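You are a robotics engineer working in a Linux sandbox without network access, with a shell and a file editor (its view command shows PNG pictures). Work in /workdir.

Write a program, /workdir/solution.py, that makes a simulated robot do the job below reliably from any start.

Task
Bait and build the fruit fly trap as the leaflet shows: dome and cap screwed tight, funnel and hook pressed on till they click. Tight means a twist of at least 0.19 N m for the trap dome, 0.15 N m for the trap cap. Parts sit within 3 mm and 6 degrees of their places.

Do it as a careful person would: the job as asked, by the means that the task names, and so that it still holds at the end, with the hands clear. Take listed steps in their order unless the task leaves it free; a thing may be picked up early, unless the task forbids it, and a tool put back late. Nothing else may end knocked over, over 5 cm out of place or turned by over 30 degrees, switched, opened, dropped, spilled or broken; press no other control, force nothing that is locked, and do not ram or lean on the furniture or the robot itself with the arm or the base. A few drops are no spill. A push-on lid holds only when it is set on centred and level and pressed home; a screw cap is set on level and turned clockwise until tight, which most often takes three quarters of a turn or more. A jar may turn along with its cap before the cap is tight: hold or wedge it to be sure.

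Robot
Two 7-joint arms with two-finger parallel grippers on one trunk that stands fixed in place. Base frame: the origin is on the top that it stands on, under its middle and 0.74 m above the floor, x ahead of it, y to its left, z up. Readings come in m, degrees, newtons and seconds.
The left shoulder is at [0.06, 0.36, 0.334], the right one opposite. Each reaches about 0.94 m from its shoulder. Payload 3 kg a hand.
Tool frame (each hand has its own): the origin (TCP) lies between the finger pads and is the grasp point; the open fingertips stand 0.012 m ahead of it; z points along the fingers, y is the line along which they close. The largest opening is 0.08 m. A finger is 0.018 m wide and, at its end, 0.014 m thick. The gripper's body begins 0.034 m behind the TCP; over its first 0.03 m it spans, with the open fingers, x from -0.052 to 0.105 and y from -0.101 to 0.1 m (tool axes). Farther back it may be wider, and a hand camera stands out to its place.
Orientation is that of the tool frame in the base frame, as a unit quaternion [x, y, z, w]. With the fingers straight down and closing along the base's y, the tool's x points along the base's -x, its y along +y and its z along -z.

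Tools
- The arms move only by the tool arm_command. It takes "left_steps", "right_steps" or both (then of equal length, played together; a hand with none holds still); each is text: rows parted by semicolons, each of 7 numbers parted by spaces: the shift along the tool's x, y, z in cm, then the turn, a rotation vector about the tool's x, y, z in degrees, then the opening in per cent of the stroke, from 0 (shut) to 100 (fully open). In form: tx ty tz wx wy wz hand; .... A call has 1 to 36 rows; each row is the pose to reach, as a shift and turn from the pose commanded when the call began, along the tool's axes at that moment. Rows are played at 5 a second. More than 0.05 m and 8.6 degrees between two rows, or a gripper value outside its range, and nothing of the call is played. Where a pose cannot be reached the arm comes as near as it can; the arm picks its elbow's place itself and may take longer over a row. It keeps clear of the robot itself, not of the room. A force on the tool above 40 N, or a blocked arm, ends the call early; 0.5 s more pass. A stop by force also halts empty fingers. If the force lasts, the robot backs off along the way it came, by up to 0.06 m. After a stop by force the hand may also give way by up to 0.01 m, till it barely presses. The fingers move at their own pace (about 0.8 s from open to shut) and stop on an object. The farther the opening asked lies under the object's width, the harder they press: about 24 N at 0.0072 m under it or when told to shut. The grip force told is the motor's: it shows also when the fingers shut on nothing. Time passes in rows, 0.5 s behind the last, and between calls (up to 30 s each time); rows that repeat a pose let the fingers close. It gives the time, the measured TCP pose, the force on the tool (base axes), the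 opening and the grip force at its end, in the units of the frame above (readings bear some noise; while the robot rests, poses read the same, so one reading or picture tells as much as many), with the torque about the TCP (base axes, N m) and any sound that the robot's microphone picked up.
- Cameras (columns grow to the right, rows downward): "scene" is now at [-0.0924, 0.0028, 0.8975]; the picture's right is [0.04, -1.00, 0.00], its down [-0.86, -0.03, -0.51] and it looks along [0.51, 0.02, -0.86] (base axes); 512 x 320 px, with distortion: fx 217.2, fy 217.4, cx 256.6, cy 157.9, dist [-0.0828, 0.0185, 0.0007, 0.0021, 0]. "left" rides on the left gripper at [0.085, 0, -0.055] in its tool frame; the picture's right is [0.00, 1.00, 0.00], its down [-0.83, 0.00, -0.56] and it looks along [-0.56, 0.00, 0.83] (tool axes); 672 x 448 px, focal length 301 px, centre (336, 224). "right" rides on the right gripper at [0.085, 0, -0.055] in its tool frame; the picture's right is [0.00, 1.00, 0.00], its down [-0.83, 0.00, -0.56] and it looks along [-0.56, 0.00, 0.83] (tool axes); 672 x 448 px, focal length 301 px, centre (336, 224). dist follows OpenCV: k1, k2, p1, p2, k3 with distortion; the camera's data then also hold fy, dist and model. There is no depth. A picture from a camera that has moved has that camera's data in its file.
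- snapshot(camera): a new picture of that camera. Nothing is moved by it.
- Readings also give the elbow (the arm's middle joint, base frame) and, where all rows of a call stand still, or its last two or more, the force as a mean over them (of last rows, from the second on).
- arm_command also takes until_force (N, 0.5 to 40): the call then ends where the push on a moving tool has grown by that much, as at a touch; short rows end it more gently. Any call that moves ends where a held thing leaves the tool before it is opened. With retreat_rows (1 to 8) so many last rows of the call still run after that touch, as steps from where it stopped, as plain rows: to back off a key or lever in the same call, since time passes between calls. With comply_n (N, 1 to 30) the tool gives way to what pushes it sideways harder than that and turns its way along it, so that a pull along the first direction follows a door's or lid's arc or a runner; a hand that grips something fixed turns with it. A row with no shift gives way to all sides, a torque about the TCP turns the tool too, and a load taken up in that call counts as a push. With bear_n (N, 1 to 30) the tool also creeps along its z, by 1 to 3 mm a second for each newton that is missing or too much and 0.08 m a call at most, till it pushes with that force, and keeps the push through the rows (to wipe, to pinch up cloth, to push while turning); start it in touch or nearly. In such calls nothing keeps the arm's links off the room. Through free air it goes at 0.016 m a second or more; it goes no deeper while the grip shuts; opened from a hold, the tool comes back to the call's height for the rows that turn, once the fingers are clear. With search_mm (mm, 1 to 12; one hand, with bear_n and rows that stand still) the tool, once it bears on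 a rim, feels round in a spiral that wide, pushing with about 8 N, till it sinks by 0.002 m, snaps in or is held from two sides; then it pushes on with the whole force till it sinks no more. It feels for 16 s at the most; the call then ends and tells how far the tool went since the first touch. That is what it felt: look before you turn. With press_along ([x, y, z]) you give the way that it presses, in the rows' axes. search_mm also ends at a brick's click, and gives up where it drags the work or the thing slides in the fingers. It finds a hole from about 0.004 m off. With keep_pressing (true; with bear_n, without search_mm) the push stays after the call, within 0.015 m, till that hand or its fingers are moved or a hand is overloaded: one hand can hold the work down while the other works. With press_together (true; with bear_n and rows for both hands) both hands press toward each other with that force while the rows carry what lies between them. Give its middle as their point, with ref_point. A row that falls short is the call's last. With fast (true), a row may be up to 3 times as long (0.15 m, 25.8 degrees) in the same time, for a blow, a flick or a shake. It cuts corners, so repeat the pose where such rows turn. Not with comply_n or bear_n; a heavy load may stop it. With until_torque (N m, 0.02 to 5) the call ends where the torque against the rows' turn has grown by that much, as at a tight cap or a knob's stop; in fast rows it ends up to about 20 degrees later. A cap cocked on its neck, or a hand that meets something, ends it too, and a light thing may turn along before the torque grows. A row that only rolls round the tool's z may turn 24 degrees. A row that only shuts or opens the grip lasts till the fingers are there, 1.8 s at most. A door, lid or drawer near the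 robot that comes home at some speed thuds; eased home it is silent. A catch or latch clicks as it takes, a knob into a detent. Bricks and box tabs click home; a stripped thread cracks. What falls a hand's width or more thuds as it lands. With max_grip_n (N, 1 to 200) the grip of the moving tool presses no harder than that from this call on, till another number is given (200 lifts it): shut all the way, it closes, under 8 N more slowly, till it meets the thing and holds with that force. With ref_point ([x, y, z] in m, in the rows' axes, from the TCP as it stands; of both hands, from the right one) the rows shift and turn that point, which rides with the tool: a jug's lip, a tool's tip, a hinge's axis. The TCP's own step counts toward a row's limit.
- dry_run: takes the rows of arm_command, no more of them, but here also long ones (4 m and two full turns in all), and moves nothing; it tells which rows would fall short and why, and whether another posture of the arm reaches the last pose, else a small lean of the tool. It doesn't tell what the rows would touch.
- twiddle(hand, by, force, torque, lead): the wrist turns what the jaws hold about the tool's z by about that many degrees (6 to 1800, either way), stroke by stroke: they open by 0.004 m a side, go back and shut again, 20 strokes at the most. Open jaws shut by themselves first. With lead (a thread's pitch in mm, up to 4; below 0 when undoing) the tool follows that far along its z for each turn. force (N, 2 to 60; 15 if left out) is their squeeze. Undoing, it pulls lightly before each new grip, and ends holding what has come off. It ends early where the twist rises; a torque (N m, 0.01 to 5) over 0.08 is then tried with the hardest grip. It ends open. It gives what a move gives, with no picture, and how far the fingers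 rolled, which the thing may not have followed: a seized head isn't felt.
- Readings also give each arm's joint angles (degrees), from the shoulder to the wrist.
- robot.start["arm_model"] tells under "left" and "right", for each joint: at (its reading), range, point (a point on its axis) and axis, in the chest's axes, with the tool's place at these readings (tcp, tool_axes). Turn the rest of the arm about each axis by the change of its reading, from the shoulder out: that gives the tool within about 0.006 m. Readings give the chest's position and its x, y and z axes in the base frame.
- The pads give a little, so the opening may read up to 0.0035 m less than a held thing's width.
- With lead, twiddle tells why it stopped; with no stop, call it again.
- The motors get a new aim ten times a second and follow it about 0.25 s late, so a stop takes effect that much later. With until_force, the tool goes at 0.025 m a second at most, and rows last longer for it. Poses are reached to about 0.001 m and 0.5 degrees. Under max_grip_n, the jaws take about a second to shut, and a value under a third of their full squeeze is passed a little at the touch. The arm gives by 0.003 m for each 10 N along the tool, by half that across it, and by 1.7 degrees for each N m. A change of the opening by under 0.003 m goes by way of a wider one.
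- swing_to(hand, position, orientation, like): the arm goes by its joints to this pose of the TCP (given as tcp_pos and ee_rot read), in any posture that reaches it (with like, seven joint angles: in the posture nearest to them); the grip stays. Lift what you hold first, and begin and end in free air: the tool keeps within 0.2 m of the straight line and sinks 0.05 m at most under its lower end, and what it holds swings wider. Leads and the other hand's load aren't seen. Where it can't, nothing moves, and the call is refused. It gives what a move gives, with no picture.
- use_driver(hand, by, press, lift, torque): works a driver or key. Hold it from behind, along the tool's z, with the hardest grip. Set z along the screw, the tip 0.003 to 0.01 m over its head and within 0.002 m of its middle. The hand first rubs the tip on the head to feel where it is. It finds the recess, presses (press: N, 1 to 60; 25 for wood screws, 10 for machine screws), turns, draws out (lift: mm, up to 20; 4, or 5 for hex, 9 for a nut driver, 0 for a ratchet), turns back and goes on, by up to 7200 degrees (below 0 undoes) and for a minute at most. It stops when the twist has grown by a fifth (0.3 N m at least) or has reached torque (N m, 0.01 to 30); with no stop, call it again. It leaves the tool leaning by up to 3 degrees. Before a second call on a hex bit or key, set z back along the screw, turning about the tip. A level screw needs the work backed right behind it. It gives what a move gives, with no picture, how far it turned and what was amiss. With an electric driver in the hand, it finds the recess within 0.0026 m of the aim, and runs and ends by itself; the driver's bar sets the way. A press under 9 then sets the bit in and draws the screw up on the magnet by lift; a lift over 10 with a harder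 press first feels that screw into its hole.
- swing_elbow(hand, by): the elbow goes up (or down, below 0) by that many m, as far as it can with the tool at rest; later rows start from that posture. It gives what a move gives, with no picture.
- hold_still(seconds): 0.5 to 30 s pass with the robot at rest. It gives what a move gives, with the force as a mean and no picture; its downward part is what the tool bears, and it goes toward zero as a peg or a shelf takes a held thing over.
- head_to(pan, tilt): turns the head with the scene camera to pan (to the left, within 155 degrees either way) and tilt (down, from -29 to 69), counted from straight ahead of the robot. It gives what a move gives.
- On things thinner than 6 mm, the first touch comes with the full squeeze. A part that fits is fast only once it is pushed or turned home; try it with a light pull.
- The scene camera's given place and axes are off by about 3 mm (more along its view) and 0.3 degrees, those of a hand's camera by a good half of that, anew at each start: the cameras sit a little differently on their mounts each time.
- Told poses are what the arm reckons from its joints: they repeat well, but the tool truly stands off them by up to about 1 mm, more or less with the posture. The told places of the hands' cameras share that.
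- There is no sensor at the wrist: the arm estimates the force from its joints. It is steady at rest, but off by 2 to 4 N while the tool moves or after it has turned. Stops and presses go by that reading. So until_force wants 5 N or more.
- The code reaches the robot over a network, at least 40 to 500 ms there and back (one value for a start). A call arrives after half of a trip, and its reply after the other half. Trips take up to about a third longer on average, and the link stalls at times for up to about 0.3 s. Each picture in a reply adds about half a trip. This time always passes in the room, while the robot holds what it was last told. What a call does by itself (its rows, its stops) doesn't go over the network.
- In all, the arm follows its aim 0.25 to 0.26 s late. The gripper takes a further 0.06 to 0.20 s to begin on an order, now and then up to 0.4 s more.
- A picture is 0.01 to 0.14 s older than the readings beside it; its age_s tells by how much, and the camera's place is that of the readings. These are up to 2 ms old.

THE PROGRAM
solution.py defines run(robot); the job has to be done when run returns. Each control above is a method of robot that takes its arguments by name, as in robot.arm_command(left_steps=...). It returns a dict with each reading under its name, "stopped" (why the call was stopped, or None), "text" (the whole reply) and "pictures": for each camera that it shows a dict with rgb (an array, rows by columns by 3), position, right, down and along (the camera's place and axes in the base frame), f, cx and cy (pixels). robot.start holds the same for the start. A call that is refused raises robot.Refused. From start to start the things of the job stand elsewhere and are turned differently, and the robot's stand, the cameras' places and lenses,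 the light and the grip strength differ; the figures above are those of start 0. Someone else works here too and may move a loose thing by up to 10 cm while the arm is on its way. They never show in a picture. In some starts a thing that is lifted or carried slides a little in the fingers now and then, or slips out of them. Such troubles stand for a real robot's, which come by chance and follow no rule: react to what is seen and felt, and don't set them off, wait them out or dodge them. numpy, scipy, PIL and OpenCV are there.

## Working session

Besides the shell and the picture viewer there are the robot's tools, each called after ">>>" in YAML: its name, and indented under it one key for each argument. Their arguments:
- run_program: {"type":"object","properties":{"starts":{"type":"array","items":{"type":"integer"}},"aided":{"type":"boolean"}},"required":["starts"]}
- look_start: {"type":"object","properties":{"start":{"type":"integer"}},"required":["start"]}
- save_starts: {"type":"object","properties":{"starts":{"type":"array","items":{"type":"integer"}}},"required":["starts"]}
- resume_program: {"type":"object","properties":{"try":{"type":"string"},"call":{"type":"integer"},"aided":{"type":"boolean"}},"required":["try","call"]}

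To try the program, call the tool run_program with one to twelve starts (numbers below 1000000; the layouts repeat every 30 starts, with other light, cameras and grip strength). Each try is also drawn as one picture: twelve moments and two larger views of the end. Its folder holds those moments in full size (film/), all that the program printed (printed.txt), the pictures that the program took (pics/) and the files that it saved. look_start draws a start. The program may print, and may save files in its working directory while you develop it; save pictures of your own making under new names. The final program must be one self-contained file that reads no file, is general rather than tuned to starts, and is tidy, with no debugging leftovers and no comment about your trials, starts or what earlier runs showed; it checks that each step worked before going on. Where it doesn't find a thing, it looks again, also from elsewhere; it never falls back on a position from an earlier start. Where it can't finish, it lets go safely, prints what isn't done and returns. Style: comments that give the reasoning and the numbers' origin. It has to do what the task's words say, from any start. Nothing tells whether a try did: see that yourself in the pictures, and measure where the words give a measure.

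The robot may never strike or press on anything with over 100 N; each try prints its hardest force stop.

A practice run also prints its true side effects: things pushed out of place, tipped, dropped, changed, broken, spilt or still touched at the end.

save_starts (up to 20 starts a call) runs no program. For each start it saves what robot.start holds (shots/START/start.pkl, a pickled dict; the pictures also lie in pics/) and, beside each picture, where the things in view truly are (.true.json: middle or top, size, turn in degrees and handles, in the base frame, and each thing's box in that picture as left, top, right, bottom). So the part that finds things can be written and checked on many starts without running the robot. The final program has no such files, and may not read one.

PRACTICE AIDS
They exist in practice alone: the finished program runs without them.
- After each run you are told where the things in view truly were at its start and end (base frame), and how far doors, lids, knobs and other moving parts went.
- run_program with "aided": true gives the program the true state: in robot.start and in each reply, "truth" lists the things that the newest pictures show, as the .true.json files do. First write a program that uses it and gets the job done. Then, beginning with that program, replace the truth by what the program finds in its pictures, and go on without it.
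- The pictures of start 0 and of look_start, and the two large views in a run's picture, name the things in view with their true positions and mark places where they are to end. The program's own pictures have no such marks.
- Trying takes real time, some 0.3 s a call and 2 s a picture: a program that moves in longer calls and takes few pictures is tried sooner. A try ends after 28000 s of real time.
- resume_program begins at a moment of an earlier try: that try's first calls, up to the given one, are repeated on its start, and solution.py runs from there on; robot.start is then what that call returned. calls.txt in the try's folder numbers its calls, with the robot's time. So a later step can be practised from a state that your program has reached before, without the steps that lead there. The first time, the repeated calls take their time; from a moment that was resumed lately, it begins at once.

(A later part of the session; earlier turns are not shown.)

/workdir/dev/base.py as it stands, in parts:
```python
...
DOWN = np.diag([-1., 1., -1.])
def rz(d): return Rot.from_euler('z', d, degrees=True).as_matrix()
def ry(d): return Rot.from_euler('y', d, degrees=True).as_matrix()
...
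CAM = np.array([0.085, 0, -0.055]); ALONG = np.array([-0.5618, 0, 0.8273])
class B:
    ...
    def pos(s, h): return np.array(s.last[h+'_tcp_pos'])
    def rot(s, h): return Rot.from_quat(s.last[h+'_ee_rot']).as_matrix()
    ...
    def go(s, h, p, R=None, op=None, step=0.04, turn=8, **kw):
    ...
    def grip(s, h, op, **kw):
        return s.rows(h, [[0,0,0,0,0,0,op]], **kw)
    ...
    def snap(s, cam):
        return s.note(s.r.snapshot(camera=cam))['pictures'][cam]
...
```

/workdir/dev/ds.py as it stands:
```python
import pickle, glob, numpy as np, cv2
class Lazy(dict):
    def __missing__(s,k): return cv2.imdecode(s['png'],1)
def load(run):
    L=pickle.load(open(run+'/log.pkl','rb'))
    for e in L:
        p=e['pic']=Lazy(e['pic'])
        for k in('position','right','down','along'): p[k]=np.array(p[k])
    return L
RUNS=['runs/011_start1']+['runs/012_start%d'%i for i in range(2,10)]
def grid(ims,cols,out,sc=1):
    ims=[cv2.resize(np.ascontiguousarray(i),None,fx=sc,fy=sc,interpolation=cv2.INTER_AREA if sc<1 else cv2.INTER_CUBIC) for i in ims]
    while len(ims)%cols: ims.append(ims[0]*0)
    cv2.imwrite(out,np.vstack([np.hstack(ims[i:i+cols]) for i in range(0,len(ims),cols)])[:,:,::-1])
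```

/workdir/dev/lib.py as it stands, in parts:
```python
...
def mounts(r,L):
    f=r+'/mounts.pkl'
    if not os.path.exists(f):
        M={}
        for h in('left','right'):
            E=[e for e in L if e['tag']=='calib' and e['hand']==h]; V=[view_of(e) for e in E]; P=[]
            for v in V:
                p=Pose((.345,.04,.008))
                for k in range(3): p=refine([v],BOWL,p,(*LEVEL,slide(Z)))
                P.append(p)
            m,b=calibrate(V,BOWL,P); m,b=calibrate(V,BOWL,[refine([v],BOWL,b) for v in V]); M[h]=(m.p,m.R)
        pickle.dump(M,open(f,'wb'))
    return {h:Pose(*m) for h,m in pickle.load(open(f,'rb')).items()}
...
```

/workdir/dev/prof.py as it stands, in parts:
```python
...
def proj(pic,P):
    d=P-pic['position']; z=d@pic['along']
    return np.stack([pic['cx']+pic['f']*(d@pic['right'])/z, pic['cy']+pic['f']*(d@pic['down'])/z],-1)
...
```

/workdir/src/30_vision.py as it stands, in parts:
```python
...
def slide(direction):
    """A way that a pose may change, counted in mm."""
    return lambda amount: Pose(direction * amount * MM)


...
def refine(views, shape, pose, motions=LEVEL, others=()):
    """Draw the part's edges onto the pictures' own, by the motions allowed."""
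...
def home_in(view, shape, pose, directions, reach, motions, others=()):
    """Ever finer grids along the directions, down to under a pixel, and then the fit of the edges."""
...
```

View /tmp/a.png

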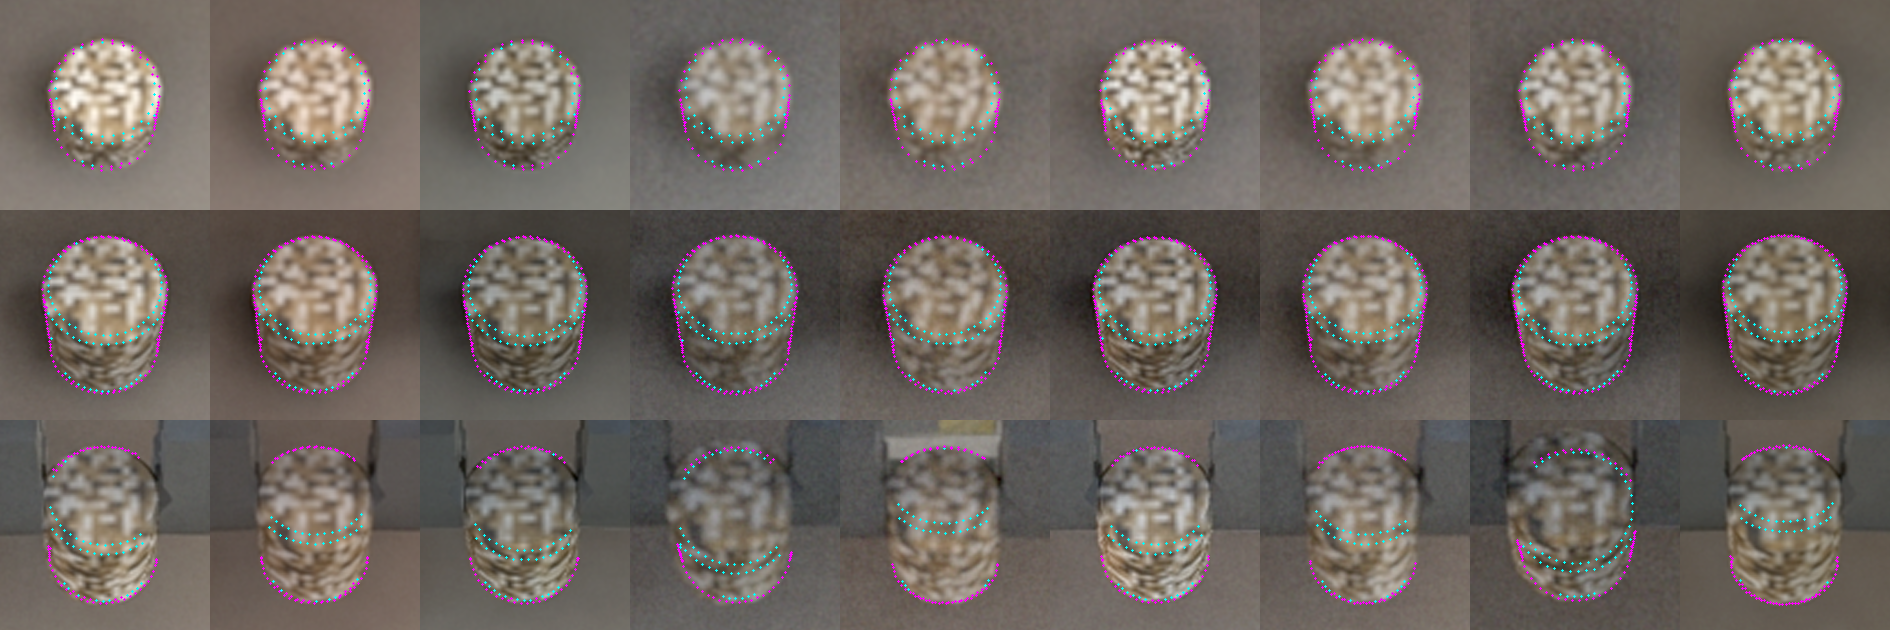

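```bash
cd /workdir && python - <<'EOF'
s=open('dev/lib.py').read()
s=s.replace("for k in range(3): p=refine([v],BOWL,p,(*LEVEL,slide(Z)))","p=home_in(v,BOWL,p,(X,Y,Z),.006,(*LEVEL,slide(Z)))[1]")
open('dev/lib.py','w').write(s)
EOF
rm runs/*/mounts.pkl; python dev/v7.py | awk 'NR%4!=1'
cat > dev/e10.py <<'EOF'
def run(robot):
    b = B(robot); out = []
    for h, y in (('left', 0.3), ('right', -0.2)):
        p = b.pos(h); b.go(h, [p[0], p[1], 0.34]); b.go(h, [0.42, y, 0.34])
    R = rz(-90) @ ry(-50) @ DOWN
    b.go('left', [0.42, 0.25, 0.34], rz(-90) @ DOWN)
    b.go('left', np.array([0.42, 0.33, 0.26]) - R @ CAM, R)
    for yaw in (0, 90):
        b.go('right', [0.42, -0.08, 0.22], rz(yaw) @ DOWN); b.grip('right', 100)
        out.append((b.snap('left'), b.pos('right'), b.rot('right')))
    pickle.dump(out, open('hand.pkl', 'wb'))
EOF
cat dev/base.py dev/e10.py > solution.py
```

```text
funnel 8
[ 0.75 -0.01  0.48  0.69 -0.42  0.2   0.59  0.73 -0.14  0.01  0.02 -0.18  0.52  0.64  0.17  0.01 -0.07 -0.14]
[0.02 0.44 0.44 0.07 0.32 0.44 0.06 0.04 0.45 0.21 0.27 0.24 0.05 0.03 0.44 0.22 0.25 0.27]
tablet 9
[ 0.61  0.    0.27  0.56 -0.23  0.27  0.43  0.48 -1.03 -0.23  1.03  1.29  0.37  0.38  0.97 -0.06 -1.25 -2.72]
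[0.08 0.4  0.33 0.1  0.33 0.49 0.1  0.08 1.12 0.26 0.75 8.51 0.1  0.11 1.68 0.23 2.31 7.77]
dome 9
[ 0.6   0.12 -0.05  0.48  0.18  0.08  0.48  0.5  -0.42 -0.02  0.25 -0.07  0.38  0.39 -0.38  0.02  0.22 -0.03]
[0.02 0.39 0.23 0.02 0.22 0.35 0.04 0.03 0.65 0.16 0.28 0.17 0.04 0.04 0.66 0.15 0.3  0.15]
basket 9
[ 0.71  0.28 -0.13  0.55 -0.43  0.11  0.68  0.76  0.29  0.1   0.46 -0.19  0.7   0.79  0.19  0.11  0.56 -0.21]
[0.03 0.54 0.4  0.02 0.32 0.35 0.1  0.03 0.69 0.21 0.34 0.25 0.11 0.03 0.69 0.23 0.3  0.31]
stick 9
[ 0.62  0.21  0.14  0.44 -0.3   0.04  0.56  0.79 -1.19  0.17  0.64  0.08  0.62  0.81 -0.65  0.16  0.43  0.46]
[0.01 0.32 0.41 0.02 0.29 0.42 0.15 0.04 0.47 0.53 0.28 0.13 0.14 0.04 0.48 0.51 0.19 0.24]
cap 9
[ 0.76  0.22 -0.16  0.61 -0.54  0.09  0.56  0.74 -0.78  0.    0.38 -0.37  0.59  0.75 -0.56  0.02  0.42 -0.22]
[0.03 0.45 0.31 0.09 0.2  0.34 0.1  0.05 0.74 0.22 0.24 0.24 0.08 0.04 0.72 0.21 0.24 0.3 ]
hook 8
[ 0.81  0.02  0.3   0.7  -0.03  0.51  0.72  0.78 -0.9   0.16  0.7   0.09  0.69  0.75 -0.54  0.21  0.1  -0.35]
[0.02 0.18 0.36 0.02 0.17 0.37 0.11 0.03 0.59 0.3  0.7  0.46 0.13 0.05 0.69 0.34 0.86 0.35]
```

>>> run_program:
  starts: [3]
  aided: true

```text
start 3: the program ran to its end; ended at 18 s after 12 calls; force stops 0; side effects: none; picture: runs/015_start3/film.png
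truly, at the start (base frame, m): lure basket middle [0.305, -0.11, 0.033], turned -90.0 degrees; lure stick middle [0.405, -0.11, 0.031], turned -90.0 degrees; entry funnel middle [0.305, 0.2, 0.026], turned -90.0 degrees; trap dome middle [0.385, 0.33, 0.052], turned -90.0 degrees; trap cap middle [0.325, -0.21, 0.027], turned -90.0 degrees; hanging hook middle [0.425, -0.23, 0.051], turned -90.0 degrees; fly trap leaflet middle [0.641, 0.025, 0.133], turned -91.0 degrees; trap bowl middle [0.345, 0.04, 0.033], turned -90.0 degrees; fly trap board middle [0.345, 0.04, 0.01], turned -90.0 degrees
truly, at the end (base frame, m): yeast tablet middle [0.405, 0.2, 0.017], turned -90.0 degrees; lure basket middle [0.305, -0.11, 0.033], turned -90.0 degrees; lure stick middle [0.405, -0.11, 0.031], turned -90.0 degrees; entry funnel middle [0.305, 0.2, 0.026], turned -90.0 degrees; trap dome middle [0.385, 0.33, 0.052], turned -90.0 degrees; trap cap middle [0.325, -0.21, 0.027], turned -90.0 degrees; hanging hook middle [0.425, -0.23, 0.051], turned -90.0 degrees; trap bowl middle [0.345, 0.04, 0.033], turned -90.0 degrees; fly trap board middle [0.345, 0.04, 0.01], turned -90.0 degrees; fly trap leaflet middle [0.641, 0.025, 0.133], turned -91.0 degrees
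```

```bash
cd /workdir && cat > dev/v8.py <<'EOF'
from lib import *
from prof import proj
ims=[]
for k,(pic,p,R) in enumerate(pickle.load(open(sorted(glob.glob('runs/*/hand.pkl'))[-1],'rb'))):
    sc=2400; a,z=np.meshgrid(np.arange(-.16,.16,1/sc),np.arange(-.28,.03,1/sc))
    uv=(proj(pic,p+a[...,None]*R[:,k]+z[...,None]*R[:,2])-.5).astype(np.float32)
    im=cv2.remap(pic['rgb'],uv,None,cv2.INTER_CUBIC)
    for v in range(-280,160,20):
        y=int((v/1000+.28)*sc); x=int((v/1000+.16)*sc)
        if 0<=y<im.shape[0]: im[y,::5]=(255,0,0); cv2.putText(im,str(v),(0,y),0,.4,(255,255,0))
        if 0<=x<im.shape[1]: im[::5,x]=(255,0,0); cv2.putText(im,str(v),(x,10),0,.4,(255,255,0))
    ims.append(im)
grid(ims,2,'/tmp/a.png')
EOF
python dev/v8.py
```

```text
(no output)
```

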